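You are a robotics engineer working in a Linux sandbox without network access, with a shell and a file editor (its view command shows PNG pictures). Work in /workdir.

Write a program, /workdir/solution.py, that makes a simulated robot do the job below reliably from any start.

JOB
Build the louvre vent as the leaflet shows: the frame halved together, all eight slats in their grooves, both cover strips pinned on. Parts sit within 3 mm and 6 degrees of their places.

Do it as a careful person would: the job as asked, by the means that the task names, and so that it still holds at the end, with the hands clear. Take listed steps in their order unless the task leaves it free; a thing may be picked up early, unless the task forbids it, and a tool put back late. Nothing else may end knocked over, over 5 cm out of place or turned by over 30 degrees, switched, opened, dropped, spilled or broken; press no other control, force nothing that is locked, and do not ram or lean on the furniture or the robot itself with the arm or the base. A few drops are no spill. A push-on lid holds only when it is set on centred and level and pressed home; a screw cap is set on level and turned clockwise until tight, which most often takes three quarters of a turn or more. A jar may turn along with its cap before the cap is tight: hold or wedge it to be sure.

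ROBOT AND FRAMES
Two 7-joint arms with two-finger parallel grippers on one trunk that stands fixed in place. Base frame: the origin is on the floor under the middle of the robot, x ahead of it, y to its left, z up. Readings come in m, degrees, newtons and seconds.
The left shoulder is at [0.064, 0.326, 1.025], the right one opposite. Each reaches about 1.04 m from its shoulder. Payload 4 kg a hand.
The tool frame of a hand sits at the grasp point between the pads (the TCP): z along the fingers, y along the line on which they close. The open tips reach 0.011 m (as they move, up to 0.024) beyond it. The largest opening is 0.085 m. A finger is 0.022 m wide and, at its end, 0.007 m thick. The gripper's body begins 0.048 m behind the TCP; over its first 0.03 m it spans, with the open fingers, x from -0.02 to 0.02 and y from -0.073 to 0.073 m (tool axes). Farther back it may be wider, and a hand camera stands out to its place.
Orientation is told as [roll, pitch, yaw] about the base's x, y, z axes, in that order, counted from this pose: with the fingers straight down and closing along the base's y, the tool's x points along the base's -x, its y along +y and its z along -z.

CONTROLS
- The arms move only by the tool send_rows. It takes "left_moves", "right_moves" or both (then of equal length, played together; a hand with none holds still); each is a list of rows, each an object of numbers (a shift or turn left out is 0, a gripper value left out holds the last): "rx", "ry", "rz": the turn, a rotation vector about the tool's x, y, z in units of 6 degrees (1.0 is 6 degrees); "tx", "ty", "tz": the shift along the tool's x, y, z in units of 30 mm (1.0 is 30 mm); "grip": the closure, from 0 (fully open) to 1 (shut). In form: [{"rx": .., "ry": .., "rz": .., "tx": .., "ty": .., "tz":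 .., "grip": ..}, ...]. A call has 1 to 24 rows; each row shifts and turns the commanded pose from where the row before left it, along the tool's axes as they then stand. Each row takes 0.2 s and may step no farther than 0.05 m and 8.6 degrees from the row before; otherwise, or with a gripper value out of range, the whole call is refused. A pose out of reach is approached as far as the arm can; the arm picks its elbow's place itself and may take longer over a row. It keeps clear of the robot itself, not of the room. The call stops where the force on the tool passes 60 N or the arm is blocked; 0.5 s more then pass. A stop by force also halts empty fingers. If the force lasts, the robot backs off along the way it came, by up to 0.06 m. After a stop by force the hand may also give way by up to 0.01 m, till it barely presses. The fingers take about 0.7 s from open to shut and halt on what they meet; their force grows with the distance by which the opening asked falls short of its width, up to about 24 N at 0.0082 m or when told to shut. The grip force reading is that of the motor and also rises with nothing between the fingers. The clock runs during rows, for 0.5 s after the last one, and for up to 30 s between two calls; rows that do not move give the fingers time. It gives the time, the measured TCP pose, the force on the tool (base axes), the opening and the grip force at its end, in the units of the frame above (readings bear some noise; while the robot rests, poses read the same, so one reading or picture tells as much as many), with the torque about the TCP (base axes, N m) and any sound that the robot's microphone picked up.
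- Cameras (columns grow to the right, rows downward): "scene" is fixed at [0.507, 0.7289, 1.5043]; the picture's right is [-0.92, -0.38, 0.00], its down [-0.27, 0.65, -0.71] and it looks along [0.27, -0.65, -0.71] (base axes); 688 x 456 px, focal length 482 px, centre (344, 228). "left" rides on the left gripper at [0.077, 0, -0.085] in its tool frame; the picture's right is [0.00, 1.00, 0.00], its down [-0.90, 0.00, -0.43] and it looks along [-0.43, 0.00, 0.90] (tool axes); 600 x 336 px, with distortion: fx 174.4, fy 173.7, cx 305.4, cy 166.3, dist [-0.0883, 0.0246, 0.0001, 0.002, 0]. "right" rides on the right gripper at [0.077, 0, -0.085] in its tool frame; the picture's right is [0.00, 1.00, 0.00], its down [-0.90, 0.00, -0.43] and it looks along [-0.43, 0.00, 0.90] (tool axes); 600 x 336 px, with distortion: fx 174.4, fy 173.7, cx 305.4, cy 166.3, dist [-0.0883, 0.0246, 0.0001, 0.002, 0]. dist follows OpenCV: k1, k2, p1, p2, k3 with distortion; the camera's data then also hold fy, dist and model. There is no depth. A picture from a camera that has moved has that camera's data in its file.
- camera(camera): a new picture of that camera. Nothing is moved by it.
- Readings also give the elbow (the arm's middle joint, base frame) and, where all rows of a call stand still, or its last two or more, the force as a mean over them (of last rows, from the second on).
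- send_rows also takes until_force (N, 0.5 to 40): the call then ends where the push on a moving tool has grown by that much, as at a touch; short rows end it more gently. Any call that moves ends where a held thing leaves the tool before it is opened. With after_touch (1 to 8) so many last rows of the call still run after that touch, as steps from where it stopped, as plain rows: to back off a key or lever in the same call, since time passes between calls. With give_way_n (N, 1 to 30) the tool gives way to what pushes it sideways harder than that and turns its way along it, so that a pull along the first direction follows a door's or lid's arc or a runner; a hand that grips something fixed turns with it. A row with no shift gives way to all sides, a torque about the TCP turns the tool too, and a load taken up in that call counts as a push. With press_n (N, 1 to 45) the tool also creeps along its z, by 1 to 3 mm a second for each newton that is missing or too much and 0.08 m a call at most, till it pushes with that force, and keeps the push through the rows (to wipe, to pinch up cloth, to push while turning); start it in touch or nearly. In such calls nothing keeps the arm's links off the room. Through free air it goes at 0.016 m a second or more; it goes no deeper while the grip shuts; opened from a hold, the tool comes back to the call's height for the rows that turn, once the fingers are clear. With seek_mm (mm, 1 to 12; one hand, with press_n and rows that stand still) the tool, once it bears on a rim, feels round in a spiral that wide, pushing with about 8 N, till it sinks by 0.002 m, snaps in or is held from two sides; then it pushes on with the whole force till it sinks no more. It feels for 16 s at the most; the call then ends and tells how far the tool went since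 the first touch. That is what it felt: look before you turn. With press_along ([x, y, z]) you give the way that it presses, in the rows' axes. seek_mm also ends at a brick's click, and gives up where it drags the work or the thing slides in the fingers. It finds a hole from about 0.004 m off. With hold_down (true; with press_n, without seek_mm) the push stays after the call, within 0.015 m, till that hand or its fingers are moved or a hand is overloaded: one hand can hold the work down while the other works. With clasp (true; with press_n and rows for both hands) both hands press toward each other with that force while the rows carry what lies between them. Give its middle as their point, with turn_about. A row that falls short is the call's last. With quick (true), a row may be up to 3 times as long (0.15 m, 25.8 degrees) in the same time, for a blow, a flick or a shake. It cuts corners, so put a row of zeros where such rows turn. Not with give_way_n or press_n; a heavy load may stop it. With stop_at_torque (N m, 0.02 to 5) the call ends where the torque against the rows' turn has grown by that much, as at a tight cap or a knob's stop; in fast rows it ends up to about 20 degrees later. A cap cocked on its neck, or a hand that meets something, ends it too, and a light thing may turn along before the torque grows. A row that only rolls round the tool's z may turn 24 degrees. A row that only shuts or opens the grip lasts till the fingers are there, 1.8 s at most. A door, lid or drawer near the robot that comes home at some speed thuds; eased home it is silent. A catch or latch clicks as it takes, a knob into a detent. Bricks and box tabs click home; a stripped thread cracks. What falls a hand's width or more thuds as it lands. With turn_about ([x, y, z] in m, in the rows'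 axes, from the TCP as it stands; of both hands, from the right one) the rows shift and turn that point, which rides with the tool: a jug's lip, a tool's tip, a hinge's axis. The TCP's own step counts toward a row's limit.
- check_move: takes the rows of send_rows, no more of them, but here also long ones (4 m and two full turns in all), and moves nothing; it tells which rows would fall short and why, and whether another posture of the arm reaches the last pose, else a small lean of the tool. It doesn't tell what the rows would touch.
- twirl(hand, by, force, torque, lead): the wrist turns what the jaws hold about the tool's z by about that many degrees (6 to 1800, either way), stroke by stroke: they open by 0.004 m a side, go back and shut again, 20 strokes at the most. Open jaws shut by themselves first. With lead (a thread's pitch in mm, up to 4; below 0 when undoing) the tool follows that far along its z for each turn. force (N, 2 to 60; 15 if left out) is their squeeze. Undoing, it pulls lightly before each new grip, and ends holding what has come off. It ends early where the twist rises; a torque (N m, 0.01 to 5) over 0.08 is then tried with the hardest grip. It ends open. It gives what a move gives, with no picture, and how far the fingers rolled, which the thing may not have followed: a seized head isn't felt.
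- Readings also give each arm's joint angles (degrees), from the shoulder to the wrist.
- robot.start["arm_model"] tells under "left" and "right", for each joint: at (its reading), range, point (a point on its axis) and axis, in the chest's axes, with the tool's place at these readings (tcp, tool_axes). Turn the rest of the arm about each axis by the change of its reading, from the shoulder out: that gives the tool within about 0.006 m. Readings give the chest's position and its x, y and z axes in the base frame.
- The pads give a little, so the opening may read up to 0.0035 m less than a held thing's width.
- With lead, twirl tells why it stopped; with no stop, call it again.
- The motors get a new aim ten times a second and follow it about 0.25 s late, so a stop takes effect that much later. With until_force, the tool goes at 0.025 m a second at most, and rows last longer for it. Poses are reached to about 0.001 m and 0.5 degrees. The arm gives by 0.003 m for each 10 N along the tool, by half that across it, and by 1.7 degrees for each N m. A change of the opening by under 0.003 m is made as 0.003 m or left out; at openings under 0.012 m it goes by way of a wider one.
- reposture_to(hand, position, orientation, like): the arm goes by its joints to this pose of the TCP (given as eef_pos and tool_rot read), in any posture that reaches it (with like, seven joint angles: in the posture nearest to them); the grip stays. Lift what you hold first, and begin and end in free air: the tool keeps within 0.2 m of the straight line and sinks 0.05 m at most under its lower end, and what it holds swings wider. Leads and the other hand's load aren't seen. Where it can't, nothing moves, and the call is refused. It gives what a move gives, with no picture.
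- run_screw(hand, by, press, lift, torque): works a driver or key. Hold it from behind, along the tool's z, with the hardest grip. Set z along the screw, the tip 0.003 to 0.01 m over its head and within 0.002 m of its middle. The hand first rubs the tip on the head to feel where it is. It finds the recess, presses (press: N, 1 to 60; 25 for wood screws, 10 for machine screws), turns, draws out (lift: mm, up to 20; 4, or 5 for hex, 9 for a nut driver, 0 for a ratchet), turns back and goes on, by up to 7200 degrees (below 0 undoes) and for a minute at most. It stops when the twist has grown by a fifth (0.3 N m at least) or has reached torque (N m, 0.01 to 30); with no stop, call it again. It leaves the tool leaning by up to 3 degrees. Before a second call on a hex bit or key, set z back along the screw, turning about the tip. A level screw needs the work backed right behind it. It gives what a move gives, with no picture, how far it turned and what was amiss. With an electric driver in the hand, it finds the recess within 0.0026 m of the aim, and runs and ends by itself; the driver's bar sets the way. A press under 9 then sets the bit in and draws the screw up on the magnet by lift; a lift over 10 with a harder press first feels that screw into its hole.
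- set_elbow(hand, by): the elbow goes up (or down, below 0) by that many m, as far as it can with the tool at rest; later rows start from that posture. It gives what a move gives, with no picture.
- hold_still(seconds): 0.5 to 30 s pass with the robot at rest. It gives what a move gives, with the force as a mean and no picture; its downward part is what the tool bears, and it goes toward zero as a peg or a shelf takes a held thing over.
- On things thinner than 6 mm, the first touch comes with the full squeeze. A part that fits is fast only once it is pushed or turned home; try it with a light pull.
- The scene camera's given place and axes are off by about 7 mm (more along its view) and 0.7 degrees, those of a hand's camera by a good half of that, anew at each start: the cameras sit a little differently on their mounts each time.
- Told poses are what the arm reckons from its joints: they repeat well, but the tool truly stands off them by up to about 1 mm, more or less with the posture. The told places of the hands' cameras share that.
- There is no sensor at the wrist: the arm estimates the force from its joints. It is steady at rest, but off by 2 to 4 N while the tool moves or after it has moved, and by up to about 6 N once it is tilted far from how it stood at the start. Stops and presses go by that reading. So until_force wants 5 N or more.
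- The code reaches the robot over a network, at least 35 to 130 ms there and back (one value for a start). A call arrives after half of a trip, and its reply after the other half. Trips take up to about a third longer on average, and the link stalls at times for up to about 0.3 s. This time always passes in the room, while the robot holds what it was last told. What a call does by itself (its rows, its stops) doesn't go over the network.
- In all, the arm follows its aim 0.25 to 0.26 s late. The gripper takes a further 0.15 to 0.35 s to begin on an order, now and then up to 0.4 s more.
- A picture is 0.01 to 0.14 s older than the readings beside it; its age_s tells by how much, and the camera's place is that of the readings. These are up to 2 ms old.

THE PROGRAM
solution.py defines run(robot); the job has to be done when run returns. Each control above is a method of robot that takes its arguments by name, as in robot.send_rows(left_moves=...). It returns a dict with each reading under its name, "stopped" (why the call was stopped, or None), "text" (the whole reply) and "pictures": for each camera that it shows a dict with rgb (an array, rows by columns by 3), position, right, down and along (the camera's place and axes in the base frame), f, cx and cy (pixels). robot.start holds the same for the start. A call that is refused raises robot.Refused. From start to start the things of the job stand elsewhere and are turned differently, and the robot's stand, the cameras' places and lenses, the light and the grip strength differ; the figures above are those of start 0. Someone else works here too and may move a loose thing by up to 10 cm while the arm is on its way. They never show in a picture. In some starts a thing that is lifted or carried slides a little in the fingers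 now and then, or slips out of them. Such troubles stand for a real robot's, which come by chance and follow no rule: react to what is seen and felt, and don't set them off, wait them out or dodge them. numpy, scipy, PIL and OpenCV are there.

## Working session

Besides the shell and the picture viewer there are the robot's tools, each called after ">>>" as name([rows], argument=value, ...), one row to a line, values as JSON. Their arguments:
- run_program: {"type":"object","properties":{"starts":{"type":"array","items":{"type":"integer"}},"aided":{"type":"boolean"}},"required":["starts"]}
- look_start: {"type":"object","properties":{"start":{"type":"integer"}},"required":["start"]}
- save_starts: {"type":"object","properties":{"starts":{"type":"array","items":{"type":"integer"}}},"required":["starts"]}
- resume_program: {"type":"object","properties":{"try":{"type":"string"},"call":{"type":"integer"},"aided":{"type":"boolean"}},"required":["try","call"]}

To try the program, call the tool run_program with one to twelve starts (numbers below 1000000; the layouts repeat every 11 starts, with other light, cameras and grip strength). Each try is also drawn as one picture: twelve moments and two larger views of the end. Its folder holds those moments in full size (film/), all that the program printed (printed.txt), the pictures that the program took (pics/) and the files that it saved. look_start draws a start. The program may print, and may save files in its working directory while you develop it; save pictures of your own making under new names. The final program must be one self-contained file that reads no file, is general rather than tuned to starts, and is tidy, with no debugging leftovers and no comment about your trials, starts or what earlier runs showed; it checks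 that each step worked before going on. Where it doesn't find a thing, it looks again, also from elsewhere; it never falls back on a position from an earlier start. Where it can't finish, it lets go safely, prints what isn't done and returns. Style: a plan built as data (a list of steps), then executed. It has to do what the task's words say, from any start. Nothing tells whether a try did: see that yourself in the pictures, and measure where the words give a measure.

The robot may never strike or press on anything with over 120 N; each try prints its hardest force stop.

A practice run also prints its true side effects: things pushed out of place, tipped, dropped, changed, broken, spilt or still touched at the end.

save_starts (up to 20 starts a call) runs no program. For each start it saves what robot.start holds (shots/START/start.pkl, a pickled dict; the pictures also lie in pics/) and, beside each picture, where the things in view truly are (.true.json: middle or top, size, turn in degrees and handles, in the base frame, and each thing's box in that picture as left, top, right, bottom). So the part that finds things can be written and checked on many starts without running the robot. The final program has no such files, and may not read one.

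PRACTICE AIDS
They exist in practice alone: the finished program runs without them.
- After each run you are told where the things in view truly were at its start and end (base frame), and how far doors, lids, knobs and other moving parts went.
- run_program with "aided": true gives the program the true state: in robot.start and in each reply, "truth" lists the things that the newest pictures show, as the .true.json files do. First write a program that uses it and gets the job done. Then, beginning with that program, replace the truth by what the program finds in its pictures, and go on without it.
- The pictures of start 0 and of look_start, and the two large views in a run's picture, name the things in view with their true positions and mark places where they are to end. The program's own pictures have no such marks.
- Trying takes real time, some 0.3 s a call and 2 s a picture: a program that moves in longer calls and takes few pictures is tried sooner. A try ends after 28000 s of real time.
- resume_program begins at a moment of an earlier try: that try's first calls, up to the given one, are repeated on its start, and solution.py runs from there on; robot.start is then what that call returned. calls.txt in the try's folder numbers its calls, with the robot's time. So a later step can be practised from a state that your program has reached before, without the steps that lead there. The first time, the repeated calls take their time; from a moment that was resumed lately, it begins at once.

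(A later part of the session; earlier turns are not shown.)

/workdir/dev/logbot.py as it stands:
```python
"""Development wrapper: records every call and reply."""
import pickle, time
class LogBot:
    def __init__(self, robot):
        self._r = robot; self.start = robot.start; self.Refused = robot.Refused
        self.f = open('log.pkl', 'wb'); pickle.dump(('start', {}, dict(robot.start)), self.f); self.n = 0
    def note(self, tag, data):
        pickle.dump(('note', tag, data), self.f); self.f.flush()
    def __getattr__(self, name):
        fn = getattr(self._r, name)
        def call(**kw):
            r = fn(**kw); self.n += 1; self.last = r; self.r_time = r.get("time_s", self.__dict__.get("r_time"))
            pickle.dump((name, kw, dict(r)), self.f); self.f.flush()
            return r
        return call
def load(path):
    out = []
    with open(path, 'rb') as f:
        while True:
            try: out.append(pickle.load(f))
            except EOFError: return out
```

```bash
cd /workdir && cat src/f_bench.py
```

```text
# ---------------------------------------------------------------- the bench: where things are, and the way between them

HOME = {'left': (shift(480, 360, 1020) @ stance(20), (-27, 26, -60, 79, 22, 88, 135)),
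        'right': (shift(480, -400, 1020) @ stance(-60), (-15, 18, -25, 90, 8, 75, 115))}
# Where the hands look over the table from: x, y, height, yaw, lean, roll.
TOUR = {'right': [(660, -130, 210, 0, 12, 0), (700, -250, 140, -20, 30, 15), (690, -380, 200, -90, 0, 12),
                  (720, -260, 130, -170, -25, 0), (690, -70, 160, -90, -20, 15)],
        'left': [(660, 290, 210, 0, 12, 0), (680, 390, 190, 90, 0, -12), (720, 330, 120, 10, 28, -15),
                 (660, 60, 130, -10, 25, 35)]}
# How the left hand looks at one spot from all round: yaw, lean, roll. The right hand mirrors it.
ROUND = [(0, 30, 0), (0, 10, 38), (0, 10, -38), (90, 25, -10), (90, -30, -10)]
# A look is fitted closely first and, failing that, widely: pixels searched in each round, and the least freedom.
FITS = [((6, 4, 2.5, 2), 0), ((14, 10, 6, 4, 2.5, 2), (10, 10, 0, 0, 0, 4))]
FOUND = 0.2  # the share of clues at which a search has found its part


class Bench:
    def __init__(self, robot):
        self.left, self.right = self.hands = Hand(robot, 'left'), Hand(robot, 'right')
        self.rng = np.random.default_rng(1)
        self.table = 740.0  # a first guess; the survey measures it
        self.far, self.near = Part('far side', FAR_SIDE), Part('near side', NEAR_SIDE)
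        self.ends = [Part(f'end {i + 1}', END) for i in range(2)]
        self.slats = [Part(f'slat {i + 1}', SLAT) for i in range(8)]
        self.strips = [Part(f'cover strip {i + 1}', STRIP) for i in range(2)]
        self.pins = [Part(f'pin {i + 1}', PIN) for i in range(4)]
        self.rack, self.block = Part('slat rack', RACK), Part('pin block', BLOCK)
        self.leaflet = Part('leaflet', LEAFLET)
        self.parts = [self.far, self.near, *self.ends, *self.slats, *self.strips, *self.pins,
                      self.rack, self.block, self.leaflet]
        self.frame = Part('frame', FRAME)  # what has been built rides on it
        self.done = set()                  # names of steps; a step that fits a part has that part's name

    def other(self, hand):
        return self.right if hand is self.left else self.left

    def holder(self, part):
        return next((hand for hand in self.hands if hand.load is part), None)

    def known(self, *but):
        """The parts that lie at known places."""
        return [part for part in self.parts
                if part.pose is not None and not part.astray and not self.holder(part) and part not in but]

    def level(self, pose, z=0.0):
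        """The pose set upright at a height over the table."""
        return shift(*pose[:2, 3], self.table + z) @ turn('z', heading(pose))

    def span(self, y, inset=0.0):
        """The pose of a bar from the near side to the far side at their own Y."""
        far, near = carry(self.far.pose, (-inset, y, 0)), carry(self.near.pose, (inset, y, 0))
        return shift(*(far + near) / 2) @ turn('z', np.degrees(np.arctan2(*(far - near)[1::-1])))

    # ------------------------------------------------------------ getting about

    def room(self, tool, opening, parts):
        """The least gap between the gripper at a pose and the table or the parts."""
        return gaps(carry(tool, gripper_points(round(opening))), parts, self.table).min()

    def ceiling(self):
        """The height at which things are carried."""
        tops = [carry(part.pose, part.shape.corners)[:, 2].max() for part in self.known(self.leaflet)]
        return max([self.table + (90 if any(part.astray for part in self.parts) else 50), *tops]) + 12

    def rise(self, tool, load):
        """How far the tool has to be raised to clear everything on the table; load holds points that it carries."""
        lowest = carry(tool, [*gripper_points(40), *load])[:, 2].min()
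        return max(0, self.ceiling() + (0 if len(load) else 15) - lowest)

    def excess(self, hand, tool, load):
        """By how many mm the tool is too far out for the arm, and too near the leaflet."""
        leaflet = [self.leaflet] * (self.leaflet.pose is not None)
        gap = gaps(carry(tool, np.vstack([gripper_points(40), *load])), leaflet, 0).min()
        return np.maximum([hand.stretch(tool) - REACH, 10 - gap], 0)

    def way(self, hand, start, goal, load=()):
        """Tool poses that lead to the goal over everything on the table, and round the front of the leaflet."""
        raised = lambda pose: shift(z=self.rise(pose, load)) @ pose
        first, last, yaws = raised(start), raised(goal), (hand.yaw(start), hand.yaw(goal))
        middle = blend(first, last, 0.5)
        if abs(yaws[1] - yaws[0]) > 120:
            middle = shift(620, hand.side * max(0, hand.side * middle[1, 3]), self.table + 130) @ stance(np.mean(yaws))
        allowed = np.maximum(self.excess(hand, first, load), self.excess(hand, last, load)) + 1
        for back in range(0, 161, 20):
            over = first, raised(shift(-back) @ middle), last
            between = [blend(a, b, share) for a, b in zip(over, over[1:]) for share in np.linspace(0, 1, 9)]
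            if all((self.excess(hand, pose, load) < allowed).all() for pose in between):
                break
        sag = max(self.rise(pose, load) for pose in between)
        return [shift(z=sag) @ pose for pose in over] + [goal]

    def travel(self, hand, goal, opening=None):
        """Takes the tool to the goal; the other hand gets out of the way first unless it holds something."""
        other = self.other(hand)
        if not other.load and norm((other.at - HOME[other.name][0])[:3, 3]) > 20 and goal is not HOME[hand.name][0]:
            self.park(other)
        if hand.move(*self.way(hand, hand.at, goal, hand.load_points), opening=opening, pace=30 if hand.load else 45):
            raise Trouble(f'the {hand.name} arm was stopped on its way')

    def park(self, hand):
        self.travel(hand, HOME[hand.name][0])

    def view_from(self, hand, tool):
        """A picture from the pose, or from as near it as the hand can safely go."""
        tool = shift(z=self.rise(tool, hand.load_points)) @ tool
        while self.excess(hand, tool, hand.load_points).any() and tool[0, 3] > 500:
            tool = shift(-10, np.clip(330 * hand.side - tool[1, 3], -4, 4)) @ tool
        self.travel(hand, tool, opening=None if hand.load else 0)
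        return hand.view()

    # ------------------------------------------------------------ checking on things

    def look(self, hand, loose, needed, stations=()):
        """Measures the loose parts and the hand's load, from where the hand is or from the stations.

        Needed parts that aren't there are marked as astray. Returns the tally of each part's edges.
        """
        views, loose = [self.view_from(hand, tool) for tool in stations] or [hand.view()], dict(loose)
        if hand.load:
            loose[hand.load] = IN_HAND.get(hand.load.shape, np.where(slack(hand.grip), 4, 0.4))
        tally, missed = self.measure(views, loose, needed, hand.load)
        for part in missed:
            self.mislay(part)
        if missed:
            raise Trouble(f'the {missed[0].name} is not where it was')
        hand.warp = views[-1].warp
        return tally

    def measure(self, views, loose, needed, load=None):
        """Fits the loose parts to the views. Returns the tally and the needed parts that were missed; then nothing has changed.

        A held part may keep the camera from seeing enough of a needed one to tell; that is no miss.
        """
        before = {part: part.pose for part in [*self.parts, self.frame]}
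        for reaches, least in FITS:
            eased = {part: free if part.base in loose or part is load else np.maximum(free, least)
                     for part, free in loose.items()}
            tally = fit(views, eased, self.known() + [load] * bool(load), reaches)
            tally[self.frame] = sum((tally[part] for part in loose if part.base is self.frame), np.zeros((2, 2)))
            missed = [part for part in needed if not confirmed(tally[part]) and (tally[part][0, 1] > 11 or not load)]
            if not missed:
                break
            for part, pose in before.items():
                part.pose = pose
            for view in views:
                view.warp = np.eye(4)
        return tally, missed

    def mislay(self, part):
        """Marks a part to be searched for. Once the frame has a joint, its bars go astray only with it."""
        if part.base is self.frame and part.shape.colour is RED:
            part = self.frame
        if part is self.frame and not any(end.base is part for end in self.ends):
            self.near.base = self.far.base = None
            self.mislay(self.near)
            part = self.far
        part.astray = True
        self.done.discard('squaring the frame' if part is self.frame else part.name)

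    def frame_freedom(self, loosely=False):
        """How freely the frame and the bars on it may move in a look."""
        jointed = all(end.base is self.frame for end in self.ends) and not loosely
        freedoms = {NEAR_SIDE: STILL, FAR_SIDE: RACKING, END: JOINTED, STRIP: LAID} if jointed else {}
        return {self.frame: STANDING, **{part: freedoms.get(part.shape, LAID) for part in self.known()
                                         if part.base is self.frame and part.shape not in (SLAT, PIN)}}

    # ------------------------------------------------------------ the first look at everything

    def tour(self, wander=0.0):
        return [self.view_from(hand, shift(*self.rng.uniform(-wander, wander, 2)) @ shift(x, y, self.table + z) @ stance(*angles))
                for hand in (self.right, self.left) for x, y, z, *angles in TOUR[hand.name]]

    def survey(self):
        """Finds all parts, the table's height, the true places of the hands' cameras and a site for the vent."""
        again = self.far.pose is not None
        for hand in (self.right, self.left):
            if again:
                self.park(hand)
            hand.reposture(*HOME[hand.name])
        views = self.tour(20 * again)
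        boards = [part for part in self.parts if len(part.shape.edges)]
        self.identify(views)
        fit(views, dict.fromkeys(boards, (30, 30, 10, 0.01, 0.01, 10)), boards, (12, 9, 6, 4, 2.5, 2), calibrate=True)
        self.table = np.mean([part.pose[2, 3] for part in [self.far, self.near, *self.ends, *self.strips]])
        self.leaflet.pose = find_leaflet(views, self.table)
        self.touch_table()
        for view in views:
            view.warp = np.eye(4)
        self.identify(views)
        tally = fit(views, dict.fromkeys(boards, UNKNOWN), boards, (5, 3, 2, 2), calibrate=True)
        for part in boards:
            if not confirmed(tally[part]):
                raise Trouble(f'the {part.name} was not found')
        self.rack.pose = self.level(blend(self.slats[0].pose, self.slats[-1].pose, 0.5))
        for slat in self.slats:
            slat.base = self.rack
        for pin, y in zip(self.pins, PIN_ROW):
            pin.pose, pin.base = self.block.pose @ shift(0, y, BLOCK_FLOOR), self.block
        self.homes = {part: part.pose for part in self.parts}
        self.frame.pose = self.site = self.choose_site(table_edge(views, self.table))
        self.left.margin = self.right.margin = 4

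    def identify(self, views):
        found = []

        def take(shape, top, count, order, **options):
            poses = []
            for pose in find_bars(views, shape, self.table + top, **options):
                if len(poses) < count and all(clearance(shape, pose, other) > -4 for other in found):
                    poses.append(pose)
                    found.append(Part('', shape, pose))
            if len(poses) < count:
                raise Trouble('not all parts were found')
            return sorted(poses, key=lambda pose: -pose[order, 3])

        self.far.pose, self.near.pose = take(FAR_SIDE, HEIGHT, 2, 0)
        self.ends[0].pose, self.ends[1].pose = take(END, HEIGHT, 2, 1)
        self.strips[0].pose, self.strips[1].pose = take(STRIP, 12, 2, 1, headings=range(-135, -44, 3))
        row, = take(SLAT, RACK_FLOOR + 42, 1, 1, row=SLAT_ROW)
        self.block.pose, = take(BLOCK, 20, 1, 1)
        for slat, y in zip(self.slats, SLAT_ROW):
            slat.pose = row @ shift(y=y)

    def touch_table(self):
        """Pictures give heights only roughly, so the near side's top is touched."""
        hand = self.right
        tool = lambda z: fingertip(self.level(self.near.pose, HEIGHT + z) @ shift(-2, -40), -90, -15)
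        self.travel(hand, tool(6))
        short = hand.feel(tool(-8), 1.5)
        hand.move(tool(30))
        if not 2 < short < 13:
            raise Trouble('the near side was not felt where it was seen')
        self.table += short - 8

    def choose_site(self, edge):
        """A free place for the vent at which both arms reach all that they have to."""
        things = [*self.ends, *self.strips, self.slats[0], self.block]

        def cost(site):
            room = min(clearance(FRAME, site, thing) for thing in things)
            front = carry(site, [(-104, -164, 0), (-104, 164, 0)])[:, 0].min() - edge
            reach = max(self.left.stretch(site @ shift(y=SLAT_ROW[0]) @ SEAT @ shift(z=55) @ USUAL[SLAT][0]),
                        self.right.stretch(site @ shift(0, JOINT_Y, 55) @ USUAL[END][0]))
            return reach + 5 * max(0, 25 - room) + 5 * max(0, 10 - front) + 0.5 * abs(heading(site))

        return min((shift(x, y, self.table) @ turn('z', angle) for x in range(620, 711, 10)
                    for y in range(-40, 51, 10) for angle in range(-21, 4, 3)), key=cost)

    # ------------------------------------------------------------ searching for what fell or was moved

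    def look_round(self, spot):
        """Views of a spot from several sides, fitted to the parts that are known."""
        spot = shift(*spot[:2], self.table + 20)
        hand = min(self.hands, key=lambda hand: (not hand.load, hand.stretch(spot @ DOWN)))
        views = [self.view_from(hand, spot @ stance(*angles * (hand.side, 1, hand.side)) @ shift(-48, 0, -125))
                 for angles in ROUND + self.rng.uniform(-5, 5, (len(ROUND), 3))]
        loose = {part: LAID for part in self.known(self.leaflet) if not part.upset and part.base is not self.frame}
        if not self.frame.astray:
            loose.update(self.frame_freedom())
        fit(views, {part: free for part, free in loose.items() if part.shape is not PIN}, self.known())
        return views

    def find(self, part, views):
        """Moves a part, and those that ride on it, to where it is now: near its last place, or else anywhere."""
        riders = [other for other in self.parts if other.base is part]
        shape, known = laden_shape(part, riders) if riders else part.shape, self.known(part, *riders)
        middle = lambda pose: (pose @ shape.axes)[:2, 3]
        seek = lambda views, spots: search(views, shape, known, self.table, spots, self.rng, bool(riders))
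        pose, share = seek(views, self.rng.normal(middle(part.pose), 60, (80000, 2)))
        if share < FOUND:
            pose, share = seek(views + self.tour(20), self.rng.uniform((510, -560), (900, 560), (250000, 2)))
        if share < 1.5 * FOUND or norm(middle(pose) - middle(part.pose)) > 45:
            pose, share = seek(self.look_round(middle(pose)), self.rng.normal(middle(pose), 15, (30000, 2)))
        if share < FOUND:
            raise Trouble(f'the {part.name} was not found')
        looks_alike = shape.flips + [turn('z', 180)]
        move_with_riders(part, max((pose @ flip for flip in looks_alike),
                                   key=lambda pose: 3 * pose[2, 2] + np.trace(pose[:3, :3].T @ part.pose[:3, :3])), self.parts)

    def locate(self, part):
        """Finds a part that is astray. If it stood in the rack or the block, that may be what has moved."""
        views, base = self.look_round((part.pose @ part.shape.axes)[:3, 3]), part.base
        if base in (self.rack, self.block):
            before = part.pose
            self.find(base, views)
            if norm((part.pose - before)[:3, 3]) > 4:
                part.astray = False
                return
        part.base = None
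        if part is not self.frame or self.measure(views, self.frame_freedom(), [part])[1]:
            self.find(part, views)
        part.astray = False
        if part is not self.frame:
            part.upset = not self.stands_ready(part)

    def stands_ready(self, part):
        """Whether a part that was found stands upright on something, within reach of its usual grasp."""
        floor = min((0, RACK_FLOOR, HEIGHT / 2, HEIGHT), key=lambda z: abs(self.table + z - part.pose[2, 3]))
        pose = self.level(part.pose, floor)
        if part.shape is PIN or abs(carry(pose, part.shape.corners) - carry(part.pose, part.shape.corners)).max() > 4.5:
            return False
        hand = self.left if part.shape is SLAT else self.right
        hold, opening = USUAL.get(part.shape, (SIDE_GRASP, 40))
        for flipped in (pose, pose @ turn('z', 180))[:len(part.shape.flips)]:
            if hand.reaches(flipped @ hold) and self.room(flipped @ hold, opening, self.known(part)) > 1:
                part.pose = flipped
                return True
        return False
```

```bash
cd /workdir && cat src/g_handling.py
```

```text
# ---------------------------------------------------------------- taking parts and putting them down

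Leg = namedtuple('Leg', 'pose hold rest')  # a held part goes to pose; there the other hand takes it at hold, or it rests
PIN_LET_GO = HEIGHT - 6.5                  # the height of a pin's tip when the fingers let it drop home
BLURRED = {SLAT: np.inf, STRIP: 5.0}       # up to this slide, the grasp tells a held part's place better than a look


class Handling(Bench):
    def pick(self, hand, part, hold=None, opening=None, roll=np.eye(4)):
        """Takes a part that stands upright, by its usual grasp unless another is given."""
        if hold is None:
            hold, opening = USUAL[part.shape]
        tool = lambda rise: part.pose @ roll @ shift(z=rise) @ hold
        sighted = part.base if part.shape is PIN else part
        self.travel(hand, tool(55), opening)
        self.look(hand, {sighted: STANDING}, [sighted])
        self.done.discard(part.name)
        hand.move(tool(30))
        stopped = hand.move(tool(0), until_force=10, contact=True) or hand.short_of(tool(0), -UP) > 2.5
        off = untwist(hold @ inv(hand.pose) @ hand.warp @ part.pose @ roll)
        if not stopped:
            hand.fingers(0)
        if stopped or abs(hand.width - part.shape.size[:2].min() + 1) > 3:
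            self.back_out(hand, opening, tool(55), part)
        hand.take(part, inv(hold) @ twist(off * slack(inv(hold))))

    def back_out(self, hand, opening, goal, part):
        hand.fingers(opening)
        hand.move(goal, pace=15)
        self.mislay(part)
        raise Trouble(f'the {part.name} was not caught')

    def note_grip(self, hand, tally):
        """After a look: takes on where the load was seen. Returns how far its nearer corners have slid in the fingers."""
        corners = carry(hand.grip, hand.load.shape.corners)
        nearer = np.argsort(norm(corners - (77, 0, -85), axis=1))[:4]
        grip = inv(hand.pose) @ hand.load.pose
        slid = norm(carry(grip, hand.load.shape.corners) - corners, axis=1)[nearer].max()
        found, shown = tally[hand.load].sum(0)
        seen = found > 0.4 * shown
        if seen and slid > BLURRED.get(hand.load.shape, 0):
            hand.grip = grip
        hand.load.pose = hand.pose @ hand.grip
        return slid if seen else np.inf

    # ------------------------------------------------------------ parts that lie anyhow

    def rests(self, part):
        """Places where a held part can be stood up to be taken anew. A pin is laid on the open table on either side."""
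        if part.shape is PIN:
            spots = [[shift(660, side * y, self.table) for y in range(260, 481, 20)] for side in (-1, 1)]
            freest = [max(row, key=lambda spot: min(90, *(clearance(PIN, spot, other) for other in self.known(part))))
                      for row in spots]
            return [spot @ shift(z=z) @ turn('z', yaw) @ turn('y', way * angle) @ shift(z=-31)
                    for angle, z in ((90, 12), (120, 14), (60, 22), (140, 16), (30, 32))
                    for way in (1, -1) for spot in freest for yaw in range(0, 360, 45)]
        if part.shape is SLAT:
            places = [end.pose @ shift(z=HEIGHT) for end in self.ends]
        elif part.shape is END:
            places = [self.homes[part], self.span(0) @ turn('z', -90)]
        elif part.shape is STRIP:
            places = [self.homes[part], self.strip_side(part).pose @ shift(z=HEIGHT)]
        else:
            places = [self.site @ shift(JOINT_X if part is self.far else -JOINT_X), self.homes[part]]
        return [place for place in places
                if gaps(carry(shift(z=5) @ place, part.shape.skin[:, :3]), self.known(part), self.table).min() > 4]

    def pin_holes(self, pin):
        """The pin in its hole at every heading, the handiest first."""
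        strip, _, y = self.pin_joint(pin)
        outward = heading(self.near.pose) / 2 + np.copysign(20, y)
        return [shift(*carry(strip.pose, (0, y, PIN_LET_GO - HEIGHT))) @ turn('z', max(outward, -24) + yaw)
                for yaw in sorted(range(-180, 180, 15), key=abs)]

    def pin_joint(self, pin):
        """The strip and the end that a pin goes through, and the Y of that joint."""
        row, column = divmod(self.pins.index(pin), 2)
        return self.strips[row], self.ends[1 - column], JOINT_Y * (2 * column - 1)

    def strip_side(self, strip):
        return (self.far, self.near)[self.strips.index(strip)]

    def routes(self, hand, part, hold, width, rests, swaps):
        """Ways to take a part that is held so to a rest, passing it from hand to hand that often."""
        if not swaps:
            for rest, flip in itertools.product(rests, part.shape.flips):
                tool = rest @ flip @ hold
                if tilt(tool) > 80 and hand.reaches(tool) and self.room(shift(z=2) @ tool, width + 10, self.known(part)) > 1.5:
                    yield [Leg(rest @ flip, None, rest)]
            return
        taker, middle = self.other(hand), shift(*self.site[:2, 3], self.ceiling() + 45)
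        facing = middle @ turn('x', 45 * hand.side)
        for roll, yaw in itertools.product(range(45, 360, 90), (0, 180)):
            pose = middle @ turn('x', roll) @ turn('z', yaw) @ inv(part.shape.axes)
            giving, (length, across, deep) = pose @ hold, 2 * carry(inv(facing) @ pose, part.shape.corners).max(0)
            if not hand.reaches(giving) or max(giving[2, 2], hand.side * giving[1, 2]) > -0.2:
                continue
            held_at = carry(inv(middle) @ giving, 24 * UP)[0]
            for x in sorted(held_at + np.array([-48, 48]), key=abs):
                taking = facing @ shift(x, 0, deep / 2 - min(14, 0.45 * deep)) @ stance(0, 22) @ shift(z=-24)
                apart = KDTree(carry(giving, gripper_points(round(width) + 20))).query(carry(taking, gripper_points(50)))[0].min()
                if abs(x) < length / 2 - 14 and taker.reaches(taking) and apart > 8:
                    for onward in self.routes(taker, part, inv(pose) @ taking, across, rests, swaps - 1):
                        yield [Leg(pose, inv(pose) @ taking, None)] + onward

    def all_routes(self, hand, part, hold, width, rests):
        """The routes with the fewest passes first."""
        return itertools.chain.from_iterable(self.routes(hand, part, hold, width, rests, swaps)
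                                             for swaps in range(1 if part.shape is PIN else 3))

    def choose_route(self, hand, part, hold, width, rests, first=()):
        """The first route that the arm can follow after going through the poses in first."""
        for route in itertools.islice(self.all_routes(hand, part, hold, width, rests), 4):
            load = carry(inv(hold), part.shape.hull)
            if hand.can_follow([*first, *self.way(hand, [hand.at, *first][-1], route[0].pose @ hold, load)]):
                return route
        return None

    def choose_pinch(self, part):
        """The hand and the pinch that take the part most surely as it lies; a pin by its head if it can go straight home."""
        pinches = list(pin_pinches(part.pose) if part.shape is PIN else bar_pinches(part.shape, part.pose))
        searches = [(pinches, self.rests(part), least) for least in (0.5, -1.5)]
        if part.shape is PIN:
            searches.insert(0, ([pinch for pinch in pinches if pinch.width == HEAD], self.pin_holes(part), 0.5))
        for arguments in searches:
            if choice := self.best_pinch(part, *arguments):
                return choice
        self.mislay(part)
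        raise Trouble(f'the {part.name} lies where the fingers cannot take it')

    def best_pinch(self, part, pinches, rests, least):
        """The hand and the best of the pinches that have the least room asked for, and a route to one of the rests."""
        options = [(pinch.merit + 3 * np.cos(np.radians(180 - tilt(part.pose @ pinch.approach))) + self.rng.normal(0, 0.15),
                    hand, pinch) for pinch in pinches for hand in self.hands if hand.reaches(part.pose @ pinch.approach)]
        known, plenty = self.known(), 4.0
        ranked, best, unroutable = [], -np.inf, 0
        for merit, hand, pinch in sorted(options, key=lambda option: -option[0]):
            if merit + plenty < best - 1 or len(ranked) > 60 or unroutable > 400:
                break
            tool = part.pose @ pinch.approach
            deepest = tool @ shift(z=finger_reach(pinch.width) - finger_reach(pinch.opening))
            if self.room(deepest, pinch.opening, known) < least:
                continue
            room = min(plenty, *(self.room(deepest @ shift(z=-back), pinch.opening, known) for back in (2, 20)))
            if room > least and merit + room > best - 1:
                route = next(self.all_routes(hand, part, pinch.hold, pinch.width, rests), None)
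                unroutable += not route
                if route:
                    ranked.append((merit + room - 1.5 * (len(route) - 1), hand, pinch))
                    best = max(best, ranked[-1][0])
        for _, hand, pinch in sorted(ranked, key=lambda option: -option[0])[:12]:
            tool = part.pose @ pinch.approach
            if self.choose_route(hand, part, pinch.hold, pinch.width, rests, self.way(hand, hand.at, tool)):
                return hand, pinch
        return None

    def take_anyhow(self, part):
        """Takes and lifts a part however it lies. Returns the hand that holds it."""
        hand, pinch = self.choose_pinch(part)
        tool, hand.warp = part.pose @ pinch.approach, np.eye(4)
        self.travel(hand, tool @ shift(z=-45), pinch.opening)
        hand.move(tool @ shift(z=-16), pace=15)
        short = hand.feel(tool)
        if short:
            hand.move(tool @ shift(z=-short - 0.7), contact=True)
        if short < 2.5:
            hand.fingers(0)
        if short >= 2.5 or not 0.65 * pinch.width < hand.width < pinch.width + 5:
            self.back_out(hand, pinch.opening, tool @ shift(z=-45), part)
        hand.take(part, inv(pinch.hold))
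        length = (part.pose @ part.shape.axes)[:3, 0]
        out = UP if part.shape is PIN else np.cross(length, np.cross(length, tool[:3, 2]))
        if hand.move(shift(*30 * out / norm(out)) @ hand.at, pace=6, until_force=15):
            hand.release(10)
            self.back_out(hand, pinch.opening, tool @ shift(z=-45), part)
        return hand

    def put_aside(self, hand):
        """Stands the hand's load on a rest, from where it can be taken the usual way."""
        part = hand.load
        route = self.choose_route(hand, part, inv(hand.grip), hand.width, self.rests(part))
        for leg in route or ():
            if leg.hold is not None:
                hand = self.pass_over(hand, leg)
        if route:
            self.travel(hand, shift(z=9) @ leg.pose @ inv(hand.grip))
        self.set_down(hand)
        if route and part.shape is not PIN:
            part.pose, part.upset = leg.rest, False
        else:
            self.mislay(part)

    def set_down(self, hand):
        """Lowers the load until it bears on something, lets go and draws back."""
        goal = shift(z=self.table - 6 - carry(hand.load_at, hand.load.shape.corners)[:, 2].min()) @ hand.at
        hand.move(shift(z=hand.feel(goal) - 0.5) @ goal, contact=True)
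        hand.release(12)
        hand.move(hand.at @ shift(z=-45), pace=15)

    def pass_over(self, giver, leg):
        taker, part, tool = self.other(giver), giver.load, leg.pose @ leg.hold
        across = np.ptp(carry(inv(leg.hold), part.shape.corners)[:, 1])
        self.travel(giver, leg.pose @ inv(giver.grip))
        self.travel(taker, tool @ shift(z=-80), across + 28)
        if not taker.move(tool, pace=15, until_force=10):
            taker.fingers(0)
        caught = across - 4 < taker.width < across + 12
        if caught:
            giver.release(20)
            taker.take(part, inv(leg.hold))
        else:
            taker.fingers(across + 28)
        leaver = giver if caught else taker
        leaver.move(leaver.at @ shift(z=-80), pace=20)
        self.park(leaver)
        if not caught:
            raise Trouble(f'the {part.name} could not be passed to the other hand')
        return taker

    def make_ready(self, part):
        if part.upset:
            self.put_aside(self.take_anyhow(part))
            if part.astray:
                raise Trouble(f'the {part.name} could not be stood up')

    def tidy_up(self, coming=None):
        """Deals with what a mishap left behind. Only a pin stays in the hand, if its own step is coming."""
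        while True:
            stray = next((part for part in [self.frame, *self.parts] if part.astray), None)
            laden = [hand for hand in self.hands if hand.load and not (hand.load.shape is PIN and hand.load.name == coming)]
            if stray:
                self.locate(stray)
            elif laden:
                self.put_aside(laden[0])
            else:
                return
```

```bash
cd /workdir && cat src/h_job.py; cat dev/hooks.py; cat build.sh
```

```text
# ---------------------------------------------------------------- the steps of the leaflet

SLID = 2.5  # mm that a part may slide in the fingers before it is taken anew
SLAT_HOPS = (-0.4, -1.0, 0.4, -2.0, 1.4)  # offsets along its length at which a slat tries its grooves in turn
# Offsets at which a pin tries the strip's hole and the end's. Its camera tells the tip's place worst along X.
STRIP_HOPS = sorted(itertools.product((0, 2.2, -2.2, 4.4, -4.4, 6.6, -6.6), (0, 2, -2)), key=lambda hop: np.hypot(hop[0] / 2, hop[1]))
END_HOPS = [(0, 0), *(1.7 * compass(6)[:, :2]), *(3 * compass(8)[:, :2])]


class Job(Handling):
    def measure_frame(self, loose=(), needed=()):
        """Looks at all that has been built from above."""
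        stations = [self.span(y) @ shift(z=130) @ stance(-90, -20) for y in (-150, 0)]
        bars = self.frame_freedom(loosely=True)
        shown = [part for part in bars if part is not self.frame and not self.covered(part)]
        tally = self.look(self.right, {**bars, **dict(loose)}, [*shown, *needed], stations)
        self.frame.pose = self.span(0)
        return tally

    def covered(self, bar):
        """Whether a slat or a strip lies along the top of a bar."""
        middles = carry(inv(bar.pose), [part.pose[:3, 3] for part in self.known(bar)])
        return (abs(middles - (0, 0, HEIGHT)) < (15, 15, 3)).all(1).any()

    def look_at_frame(self, hand, loose=(), needed=()):
        """Looks from where the hand is, which shows the frame's place but not how it is racked."""
        bars = {part: STILL if part.shape in (FAR_SIDE, NEAR_SIDE, END) else free
                for part, free in self.frame_freedom().items()}
        return self.look(hand, {**bars, **dict(loose)}, [self.frame, *needed])

    def press(self, hand, spot, above, force, yaw=0):
        """Presses with the shut fingers along the spot's Z. Returns how far over the spot they are stopped."""
        tool = lambda z: fingertip(spot @ shift(z=z), yaw, 28)
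        hand.move(tool(above + 8), opening=0)
        hand.fingers(0)
        hand.move(tool(-3), pace=4, until_force=force, contact=True)
        height = hand.short_of(tool(0), -spot[:3, 2])
        hand.move(tool(above + 8))
        return height

    # ------------------------------------------------------------ the sides

    def move_side(self, side, goal, *beside):
        """Takes a side to the pose that goal() gives: sliding it if that is close, else just clear of the table."""
        hand = self.right
        self.make_ready(side)
        for y, angle in [(-20, 0), (-50, 0)] + [(-60, angle) for angle in range(4, 29, 2)]:
            hold = grasp(side.shape, 0, y, 24 - angle / 4, -90, -24)
            roll = shift(-10) @ turn('y', -angle) @ shift(10)
            if hand.stretch(side.pose @ roll @ shift(z=55) @ hold) < REACH - 5:
                break
        start, base = side.pose, side.base
        self.pick(hand, side, hold, 40 + angle, roll)
        lift = 0 if norm((goal() - start)[:3, 3]) < 12 and not angle else 6
        things = [part for part in self.known() if not (base and part.base is base)]
        if any(clearance(side.shape, blend(start, goal(), share), thing) < 5 for share in np.linspace(0.1, 1, 7) for thing in things):
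            self.travel(hand, shift(z=6) @ goal() @ inv(hand.grip))
        else:
            hand.bring(shift(z=lift) @ hand.load_at, pace=10, contact=not lift)
            hand.bring(shift(z=lift) @ goal(), pace=20, contact=not lift)
        self.note_grip(hand, self.look(hand, dict.fromkeys(beside, STANDING), beside))
        hand.bring(shift(z=lift / 2) @ goal(), pace=10, contact=not lift)
        hand.bring(shift(z=-0.7) @ goal(), pace=3, contact=True)
        hand.release(20)
        side.pose, side.base = self.level(side.pose), base
        hand.move(shift(z=50) @ hand.at)
        self.look(hand, dict.fromkeys([side, *beside], STANDING), [side, *beside])

    def lay_far_side(self):
        goal = self.site @ shift(JOINT_X)
        if min(clearance(FAR_SIDE, blend(self.far.pose, goal, share), self.near) for share in (0, 0.5, 1)) < 45:
            self.move_side(self.near, lambda: self.site @ shift(-JOINT_X))
        self.move_side(self.far, lambda: goal)
        self.done.discard(self.near.name)
        if norm((self.far.pose - goal)[:3, 3]) > 6:
            raise Trouble('the far side does not stand at the site')

    def lay_near_side(self):
        self.move_side(self.near, lambda: self.far.pose @ shift(-2 * JOINT_X), self.far)
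        self.frame.pose = self.span(0)
        self.near.base = self.far.base = self.frame

    def side_errors(self, y):
        """By how much the far side stands too far off at a joint, and too far to the left."""
        middle = blend(self.near.pose, self.far.pose, 0.5)
        gap = carry(self.far.pose, (0, y, 0)) - carry(self.near.pose, (0, y, 0))
        return gap @ middle[:3, :2] - (2 * JOINT_X, 0)

    def align_sides(self, y):
        """Shifts the near side until the notches at a joint are an end's span apart."""
        for _ in range(3):
            self.measure_frame()
            if (abs(self.side_errors(y)) < (1.3, 2.5)).all():
                return
            self.lay_near_side()
            self.done.add(self.near.name)
        raise Trouble('the sides do not stand square to each other')

    # ------------------------------------------------------------ the ends

    def fit_end(self, index):
        """The joints have no lead-in, so the end is tilted into the sides' notches and then slid until it drops."""
        hand, end, y = self.right, self.ends[index], (JOINT_Y, -JOINT_Y)[index]
        self.make_ready(end)
        self.align_sides(y)
        self.pick(hand, end)
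        joint = lambda: shift(*self.span(y)[:3, 3]) @ turn('z', heading(blend(self.near.pose, self.far.pose, 0.5)))
        tilted = lambda angle, across, z: joint() @ shift(-3, across - 10, z) @ turn('x', angle) @ shift(y=10)
        self.travel(hand, joint() @ shift(z=52) @ inv(hand.grip))
        if self.note_grip(hand, self.look_at_frame(hand)) > SLID:
            raise Trouble(f'the {end.name} has slid in the fingers')
        hand.bring(tilted(15, 3, 48), pace=10)
        hand.bring(tilted(15, 3, 41.4), pace=3)
        entered = hand.ease(tilted(15, -1, 41.4), tilted(10, -2, 41.4), tilted(5, -3, 41.4), tilted(0, -4, 41),
                            tilted(0, -4, 36), tilted(0, 0.3, 30), tilted(0, 0, 25))
        if not entered or self.note_grip(hand, self.look(hand, {}, [])) > 2 * SLID:
            hand.move(shift(z=40) @ hand.at, pace=8)
            raise Trouble(f'the {end.name} does not go into its notches')
        hand.release(10)
        end.pose = tilted(0, 0, HEIGHT / 2)
        hand.move(shift(z=30) @ hand.at)
        tip = lambda x, z: fingertip(joint() @ shift(x - 104, 0, z), 0, 28, lowest=False)
        hand.move(tip(-8, 90), opening=0)
        hand.move(tip(-8, 57))
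        hand.move(tip(2, 41), pace=1, until_force=10, contact=True)
        hand.move(tip(-8, 45), tip(-8, 90))
        if abs(self.press(hand, joint() @ shift(-10, 0, HEIGHT), 23, 12)) > 2:
            self.mislay(end)
            raise Trouble(f'the {end.name} has not dropped home')
        end.pose, end.base = joint(), self.frame

    def square_frame(self):
        """The joints' play lets the frame rack, so the side that lags is pushed up by its butt."""
        hand = self.right
        for _ in range(4):
            self.measure_frame()
            skew = self.side_errors(0)[1]
            if abs(skew) < 1.4:
                return
            side = self.near if skew > 0 else self.far
            tip = lambda y: fingertip(side.pose @ shift(0, y - 164, 32), -90, -24, lowest=False)
            self.travel(hand, tip(-7), 0)
            hand.move(tip(abs(skew) + 1), pace=1, until_force=10, contact=True)
            hand.move(tip(-7))
            side.pose = side.pose @ shift(y=abs(skew))
        raise Trouble('the frame does not come square')

    # ------------------------------------------------------------ the slats

    def seat(self, slat):
        return self.span(SLAT_ROW[-1 - self.slats.index(slat)], 7) @ SEAT

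    def seated(self, slat, tally):
        """After a look: whether the slat was seen, and standing proud at neither end."""
        proud = carry(inv(self.seat(slat)) @ slat.pose, [(-70, 0, 42), (70, 0, 42)])[:, 2] - 42
        slat.pose = self.seat(slat)
        return confirmed(tally[slat]) and -5 < proud.min() and proud.max() < 2.2

    def in_grooves(self, slat):
        """Whether a slat was found in its own grooves."""
        middle = carry(inv(self.seat(slat)) @ slat.pose, (0, 0, 21))
        normal = self.seat(slat)[:3, 1] @ slat.pose[:3, 1]
        return abs(normal) > 0.97 and (abs(middle - (0, 0, 24)) < (4, 3, 6)).all()

    def slide_in(self, hand, slat):
        """Lays the held slat against the lower lips of its grooves and slides it down them."""
        seat = lambda across, short: self.seat(slat) @ shift(SLAT_HOPS[slat.misses % len(SLAT_HOPS)], across, short)
        self.travel(hand, seat(2, 56) @ inv(hand.grip))
        if self.note_grip(hand, self.look_at_frame(hand)) > SLID:
            raise Trouble(f'the {slat.name} has slid in the fingers')
        hand.bring(seat(2, 51), pace=10)
        strokes = [seat(2, 45), seat(-1.8, 45), seat(-1.5, 38)], [seat(-0.6, 24 if slat is self.slats[-1] else 12)]
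        if not all(hand.ease(*stroke, lag=1.3) for stroke in strokes):
            hand.bring(seat(0, 56), pace=6)
            slat.misses += 1
            raise Trouble(f'the {slat.name} does not go into its grooves')
        hand.release(5)
        hand.move(seat(0, 45) @ inv(hand.grip), pace=15)

    def fit_slat(self, index):
        hand, slat = self.left, self.slats[index]
        if not self.in_grooves(slat):
            if slat.base is not self.rack:  # a mishap with it may have racked the frame
                self.make_ready(slat)
                self.square_frame()
            self.pick(hand, slat)
            self.slide_in(hand, slat)
        slat.pose, slat.base, slat.upset = self.seat(slat), self.frame, False
        for pressed in (False, True):
            if pressed:
                self.travel(hand, fingertip(self.seat(slat) @ shift(z=72), 0, 28))
                self.press(hand, self.seat(slat) @ shift(z=42), 22, 10)
            station = self.level(slat.pose, 115) @ shift(y=55) @ stance(90, -20)
            if self.seated(slat, self.look(hand, {**self.frame_freedom(), slat: GROOVED}, [self.frame], [station])):
                return
        self.mislay(slat)
        slat.misses += 1
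        raise Trouble(f'the {slat.name} does not lie home in its grooves')

    def check_slats(self):
        tally = self.measure_frame(dict.fromkeys(self.slats, GROOVED))
        shifted = {slat.name for slat in self.slats if not self.seated(slat, tally)}
        if shifted:
            self.done -= shifted
            raise Trouble('not all slats lie home')

    # ------------------------------------------------------------ the cover strips and their pins

    def fit_strip(self, index):
        hand, strip = self.right, self.strips[index]
        place = lambda z: self.strip_side(strip).pose @ shift(z=HEIGHT + z)
        self.make_ready(strip)
        self.pick(hand, strip)
        self.travel(hand, place(12) @ inv(hand.grip))
        if self.note_grip(hand, self.look_at_frame(hand)) == np.inf:
            raise Trouble(f'the {strip.name} has slid in the fingers')
        hand.bring(place(3), pace=10)
        hand.bring(place(-0.7), pace=3, contact=True)
        hand.release(14)
        strip.pose, strip.base = self.level(strip.pose, HEIGHT), self.frame
        hand.move(shift(z=50) @ hand.at)
        self.look_at_frame(hand, {strip: STANDING}, [strip])
        holes = [(0, -JOINT_Y, 0), (0, JOINT_Y, 0)]
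        if abs(carry(inv(place(0)) @ strip.pose, holes) - holes).max() > 1.6:
            raise Trouble(f'the holes of the {strip.name} are not over those of the frame')

    def sink(self, hand, mouth, hops, above, depth):
        """Lowers the held pin into a hole, lifting it and trying beside wherever it bears. Returns the offset that did."""
        for hop in hops:
            tool = lambda z: mouth @ shift(*hop, z) @ inv(hand.grip)
            hand.move(tool(above), pace=10, contact=True)
            if hand.feel(tool(-depth)) < 2.2:
                return shift(*hop)
            hand.move(tool(above), contact=True)
        hand.move(shift(z=25) @ hand.at, pace=10)
        raise Trouble(f'the {hand.load.name} does not find its hole')

    def fit_pin(self, index):
        pin = self.pins[index]
        strip, end, y = self.pin_joint(pin)
        if pin.upset and not self.holder(pin):
            self.take_anyhow(pin)
        elif not self.holder(pin):
            self.pick(self.left, pin)
        hand = self.holder(pin)
        route = abs(hand.width - HEAD) < 4 and self.choose_route(hand, pin, inv(hand.grip), hand.width, self.pin_holes(pin))
        if not route:
            self.put_aside(hand)
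            raise Trouble(f'the {pin.name} has to be taken another way')
        over = lambda point: shift(*point) @ turn('z', heading(route[0].pose))
        self.travel(hand, over(carry(strip.pose, (0, y, 34))) @ inv(hand.grip))
        self.look_at_frame(hand, {self.frame: RESTING}, [strip])
        mouth = lambda z: over(carry(strip.pose, (0, y, 12 + z)))
        hand.bring(mouth(6), pace=10)
        short, hop = hand.feel(mouth(-8) @ inv(hand.grip)), np.eye(4)
        if short > 2.2:
            hand.grip = hand.grip @ shift(z=8 - short)
            hand.bring(mouth(9), pace=10)
            self.note_grip(hand, self.look_at_frame(hand, {self.frame: RESTING}))
            hop = self.sink(hand, mouth(0), STRIP_HOPS, 3, 6)
        joint = carry(end.pose, (np.copysign(JOINT_X, 0.5 - self.strips.index(strip)), 0, HEIGHT))
        self.sink(hand, over(joint) @ hop, END_HOPS, 3, HEIGHT - PIN_LET_GO)
        hand.release(10)
        pin.pose, pin.base, pin.upset = shift(*joint - 14 * UP), self.frame, False
        hand.move(shift(z=30) @ hand.at, pace=15)
        head, yaw = pin.pose @ shift(z=38), heading(self.pin_holes(pin)[0])
        self.travel(self.left, fingertip(head @ shift(z=24), yaw, 28), 0)
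        if not any(abs(self.press(self.left, head, 16, force, yaw)) < 1.7 for force in (10, 25)):
            self.mislay(pin)
            raise Trouble(f'the {pin.name} is not home')

    def withdraw(self):
        for hand in self.hands:
            self.park(hand)

    def let_go(self):
        """Puts down whatever is held and takes the hands away."""
        for hand in self.hands:
            for action in (self.put_aside, self.set_down, self.park):
                if hand.load or action == self.park:
                    try:
                        action(hand)
                    except (Trouble, hand.robot.Refused) as trouble:
                        print(f'While letting go: {trouble}')


# ---------------------------------------------------------------- the plan

TRIES = 8
PLAN = [('survey', Job.survey),
        ('far side', Job.lay_far_side),
        ('near side', Job.lay_near_side),
        *[(f'end {i + 1}', Job.fit_end, i) for i in range(2)],
        ('squaring the frame', Job.square_frame),
        *[(f'slat {i + 1}', Job.fit_slat, i) for i in range(8)],
        ('checking the slats', Job.check_slats),
        ('squaring the louvre', Job.square_frame),
        *[(f'cover strip {i + 1}', Job.fit_strip, i) for i in range(2)],
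        *[(f'pin {i + 1}', Job.fit_pin, i) for i in range(4)],
        ('last check', Job.square_frame),
        ('withdrawing', Job.withdraw)]


def execute(job, plan, mishaps):
    """Always runs the first step that is not done; a step that fails, or is undone by a later one, comes again."""
    failures = dict.fromkeys((name for name, *_ in plan), 0)
    while pending := [step for step in plan if step[0] not in job.done]:
        name, action, *arguments = pending[0]
        if failures[name] == TRIES:
            job.let_go()
            print('Not done:', ', '.join(name for name, *_ in pending))
            return
        try:
            job.tidy_up(name)
            action(job, *arguments)
            job.done.add(name)
        except mishaps as trouble:
            failures[name] += 1
            print(f'{name}: {trouble}')
    print('The louvre vent is built.')


def run(robot):
    execute(Job(robot), PLAN, (Trouble, robot.Refused))


# ================================================================ development hooks
import sys, pickle, os, time, traceback, builtins
sys.path.insert(0,'/workdir/dev')
from logbot import LogBot
np.set_printoptions(precision=2,suppress=True,linewidth=200)
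BOT=[None];JOB=[None];QUIET=[False]
SHAPES=dict(FAR_SIDE=FAR_SIDE,NEAR_SIDE=NEAR_SIDE,END=END,STRIP=STRIP,SLAT=SLAT,PIN=PIN,BLOCK=BLOCK,RACK=RACK,FRAME=FRAME,LEAFLET=LEAFLET)
def N():return BOT[0].n if BOT[0] else 0
def log(*a):
    if QUIET[0]:return
    with open('dev.txt','a') as f:builtins.print(f'[{N()}]',*a,file=f)
def print(*a):
    builtins.print(f'[{N()}]',*a);log('PRINT',*a)
def bright(view,scale=1.5):
    im=(255*(view.lens['rgb']/255.)**.75).astype(np.uint8)[...,::-1];return cv2.resize(im,None,fx=scale,fy=scale,interpolation=cv2.INTER_CUBIC)
def dot(im,u,c,scale,r=9):cv2.circle(im,tuple(((u+.5)*scale*8-4).astype(int)),r,c,-1,cv2.LINE_AA,3)
def draw(view,parts,loose,scale=1.5,reach=2):
    im=bright(view,scale)
    c,_=cv2.findContours(cv2.resize(view.free,None,fx=scale,fy=scale,interpolation=0),cv2.RETR_LIST,cv2.CHAIN_APPROX_NONE);cv2.drawContours(im,c,-1,(255,128,0),1)
    for p in [p for p in loose if len(shown_edges(view,p))]:
        m=Match(view,p,parts,reach)
        if not len(m.edges):continue
        e,P,_=m.misfit()
        for u,w,ee in zip(view.project(P),m.weight,e):dot(im,u,(0,255,0) if w>.3 and abs(ee)<1 else (0,0,255),scale)
    return im[::-1,::-1].copy()
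def overlay(v,shape,pose):
    im=bright(v,1);r=shape.skin;r=r[np.cross(r[:,3:6],r[:,6:9]).any(1)]
    for u in v.project(carry(inv(v.camera)@v.warp@pose,r[:,:3])):dot(im,u,(255,0,0),1,3 if shape is PIN else 8)
    return im[::-1,::-1]
KEY={FAR_SIDE:'far',NEAR_SIDE:'near',END:'vent end',STRIP:'strip',SLAT:'slat',PIN:'pin'}
def true_error(shape,pose,T=None):
    T=T or (getattr(BOT[0],'last',{}) or {}).get('truth') or []
    c=(pose@shape.axes)[:3,3];E=[(np.array(t['centre'])*1000-c,t) for t in T if KEY.get(shape,'?') in t['name']]
    if not E:return ''
    e,t=min(E,key=lambda e:norm(e[0]));return f"TRUE {(e@pose[:3,:3]).round(1)}"+(f" BIG at {t['centre']} yaw {t['yaw']} tilt {t.get('tilt')}" if norm(e)>2.5 else '')
_fit=fit
def fit(views,loose,parts,*a,**k):
    before={p:p.pose for p in loose};tally=_fit(views,loose,parts,*a,**k)
    if QUIET[0]:return tally
    if len(views)<3:cv2.imwrite(f'fit{N():04d}.jpg',np.vstack([draw(v,parts,loose) for v in views]))
    v=views[-1];log('fit',v.hand.name,len(views),'warp',untwist(inv(v.camera)@v.warp@v.camera),a[:1])
    if len(views)>2:return tally
    for p in loose:
        held=p is v.hand.load
        log('      ',p.name,'HELD' if held else '',untwist(inv(before[p])@p.pose),tally[p].astype(int).tolist(),'' if confirmed(tally[p]) or p.shape is FRAME else 'missed',true_error(p.shape,inv(v.warp)@p.pose if held else p.pose))
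    return tally
_search=search
def search(views,shape,known,table,spots,rng,upright=False):
    t=time.time();pose,share=_search(views,shape,known,table,spots,rng,upright)
    if QUIET[0]:return pose,share
    T=[t for v in views for t in getattr(v,'truth',None) or []]
    if KEEP and shape in SHAPES.values():
        with open(f'case{N():04d}_{len(spots)}.pkl','wb') as f:Saver(f).dump((views,shape,known,table,spots[:2000].mean(0),spots[:2000].std(0),len(spots),upright,T))
    log('SEARCH',len(views),len(spots),'share %.2f'%share,(pose@shape.axes)[:3,3],'tilt %.0f'%tilt(pose),'%.0fs'%(time.time()-t),true_error(shape,pose,T))
    ims=[overlay(v,shape,pose) for v in views[-6:]];ims+=[ims[0]*0]*(len(ims)%2)
    cv2.imwrite(f'search{N():04d}_{int(t)%1000}.jpg',np.vstack([np.hstack(ims[i:i+2]) for i in range(0,len(ims),2)]));return pose,share
def traced(cls,name,show=lambda r:r):
    f=getattr(cls,name)
    def g(self,*a,**k):
        t=time.time();r=f(self,*a,**k);log(name.upper(),show(r),*(['%.0fs'%(time.time()-t)] if time.time()-t>5 else []));return r
    setattr(cls,name,g)
traced(Job,'note_grip',lambda r:'%.1f'%r);traced(Job,'press',lambda r:'%.1f'%r);traced(Job,'side_errors');traced(Job,'stands_ready');traced(Job,'sink',lambda r:r[:2,3])
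traced(Hand,'ease');traced(Hand,'feel',lambda r:'%.1f'%r);traced(Hand,'can_follow');traced(Job,'seated')
traced(Job,'choose_pinch',lambda r:(r[0].name,round(r[1].merit,1),r[1].width,r[1].opening,untwist(r[1].approach@DOWN),untwist(r[1].hold@DOWN)))
traced(Job,'choose_route',lambda r:r and [l.pose[:3,3].round() for l in r])
_view=Hand.view
def _v(self):
    v=_view(self);v.truth=BOT[0].last.get('truth');return v
Hand.view=_v
_move=Hand.move
def _logged(self,*goals,**kw):
    s=_move(self,*goals,**kw)
    log('  move',self.name,self.pose[:3,3].round(1),'err',(self.pose-self.warp@goals[-1])[:3,3],'F',self.force,'w %.1f'%self.width,'st %d'%self.stretch(self.pose),s or '')
    return s
Hand.move=_logged
DROPS={};KEEP=[]
_send=Hand.send
def _dropping(self,rows,**o):
    if self.load and DROPS.get(self.load.name) and len(rows)>5 and not o:
        share=DROPS[self.load.name].pop(0)
        if share is not None:
            k=max(2,int(len(rows)*share));rows=[dict(r) for r in rows[:k+1]];rows[k-2]['grip']=1-(self.width+12)/85
            self.robot.send_rows(**{f'{self.name}_moves':rows})
            self.read(self.robot.send_rows(**{f'{self.name}_moves':[{'grip':1}]}),anchor=True)
            log('INJECTED DROP',self.pose[:3,3].round());rows=[{'grip':1}]
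    return _send(self,rows,**o)
Hand.send=_dropping
class Saver(pickle.Pickler):
    def persistent_id(s,o):
        if isinstance(o,Shape):return next(k for k,v in SHAPES.items() if v is o)
        if o is BOT[0]:return 'BOT'
        if isinstance(o,type) and o.__name__ in('Job','Hand','Part','View'):return o.__name__
class Loader(pickle.Unpickler):
    def persistent_load(s,k):return BOT[0] if k=='BOT' else globals()[k]
def save(job,tag=''):
    with open(f'state{N():04d}.pkl','wb') as f:Saver(f).dump(job)
    log('====',tag)
def upgrade(job):
    if not hasattr(job,'leaflet'):job.leaflet=Part('leaflet',LEAFLET,shift(980,0,740));job.parts.append(job.leaflet)
    for p in job.parts:p.__dict__.setdefault('misses',0)
    return job
def begin(robot,path=None):
    BOT[0]=LogBot(robot)
    if not path:JOB[0]=Job(BOT[0]);return JOB[0]
    JOB[0]=upgrade(Loader(open(path,'rb')).load());BOT[0].n=int(path[-8:-4]);return JOB[0]
def saving(plan):
    def wrap(name,f):
        def g(job,*a):
            log('---- begin',name);f(job,*a);job.done.add(name);save(job,name)
        return g
    return [(name,wrap(name,f),*a) for name,f,*a in plan]
def verdict(job):
    """Compares the truth of the last pictures with the leaflet."""
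    T={}
    for y in(-170,0):
        job.view_from(job.right,job.span(y)@shift(z=130)@stance(-90,-20))
        for t in BOT[0].last.get('truth') or []:T[t['name'],tuple(t['centre'])]=t
    T=list(T.values());job.park(job.right)
    if not T:return
    F=job.near.pose@shift(80);want=[(FAR_SIDE,F@shift(80)),(NEAR_SIDE,F@shift(-80))]+[(END,F@shift(y=y)) for y in(-140,140)]+[(SLAT,F@shift(y=y)@SEAT) for y in SLAT_ROW]+[(STRIP,F@shift(x,0,44)) for x in(-80,80)]+[(PIN,F@shift(x,y,30)) for x in(-80,80) for y in(-140,140)]
    out=[]
    for sh,p in want:
        c=(p@sh.axes)[:3,3];d=[norm(np.array(t['centre'])*1000-c) for t in T if KEY[sh] in t['name']];out.append('%.1f'%min(d) if d and min(d)<25 else '?')
    print('VERDICT',' '.join(out))
def run_plan(robot,path=None,plan=PLAN,check=True):
    return go(begin(robot,path),plan,check)
def go(job,plan=PLAN,check=True):
    try:
        execute(job,saving(plan),(Trouble,BOT[0].Refused))
        if check and 'withdrawing' in job.done:verdict(job)
    except Exception:print(traceback.format_exc()[-1500:])
    return job
#!/bin/bash
# build.sh [experiment file]
cd /workdir
if [ -n "$1" ]; then cat src/[a-z]_*.py dev/hooks.py $1 > solution.py; else cat src/[a-z]_*.py > solution.py; fi
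python -c "import solution"
```

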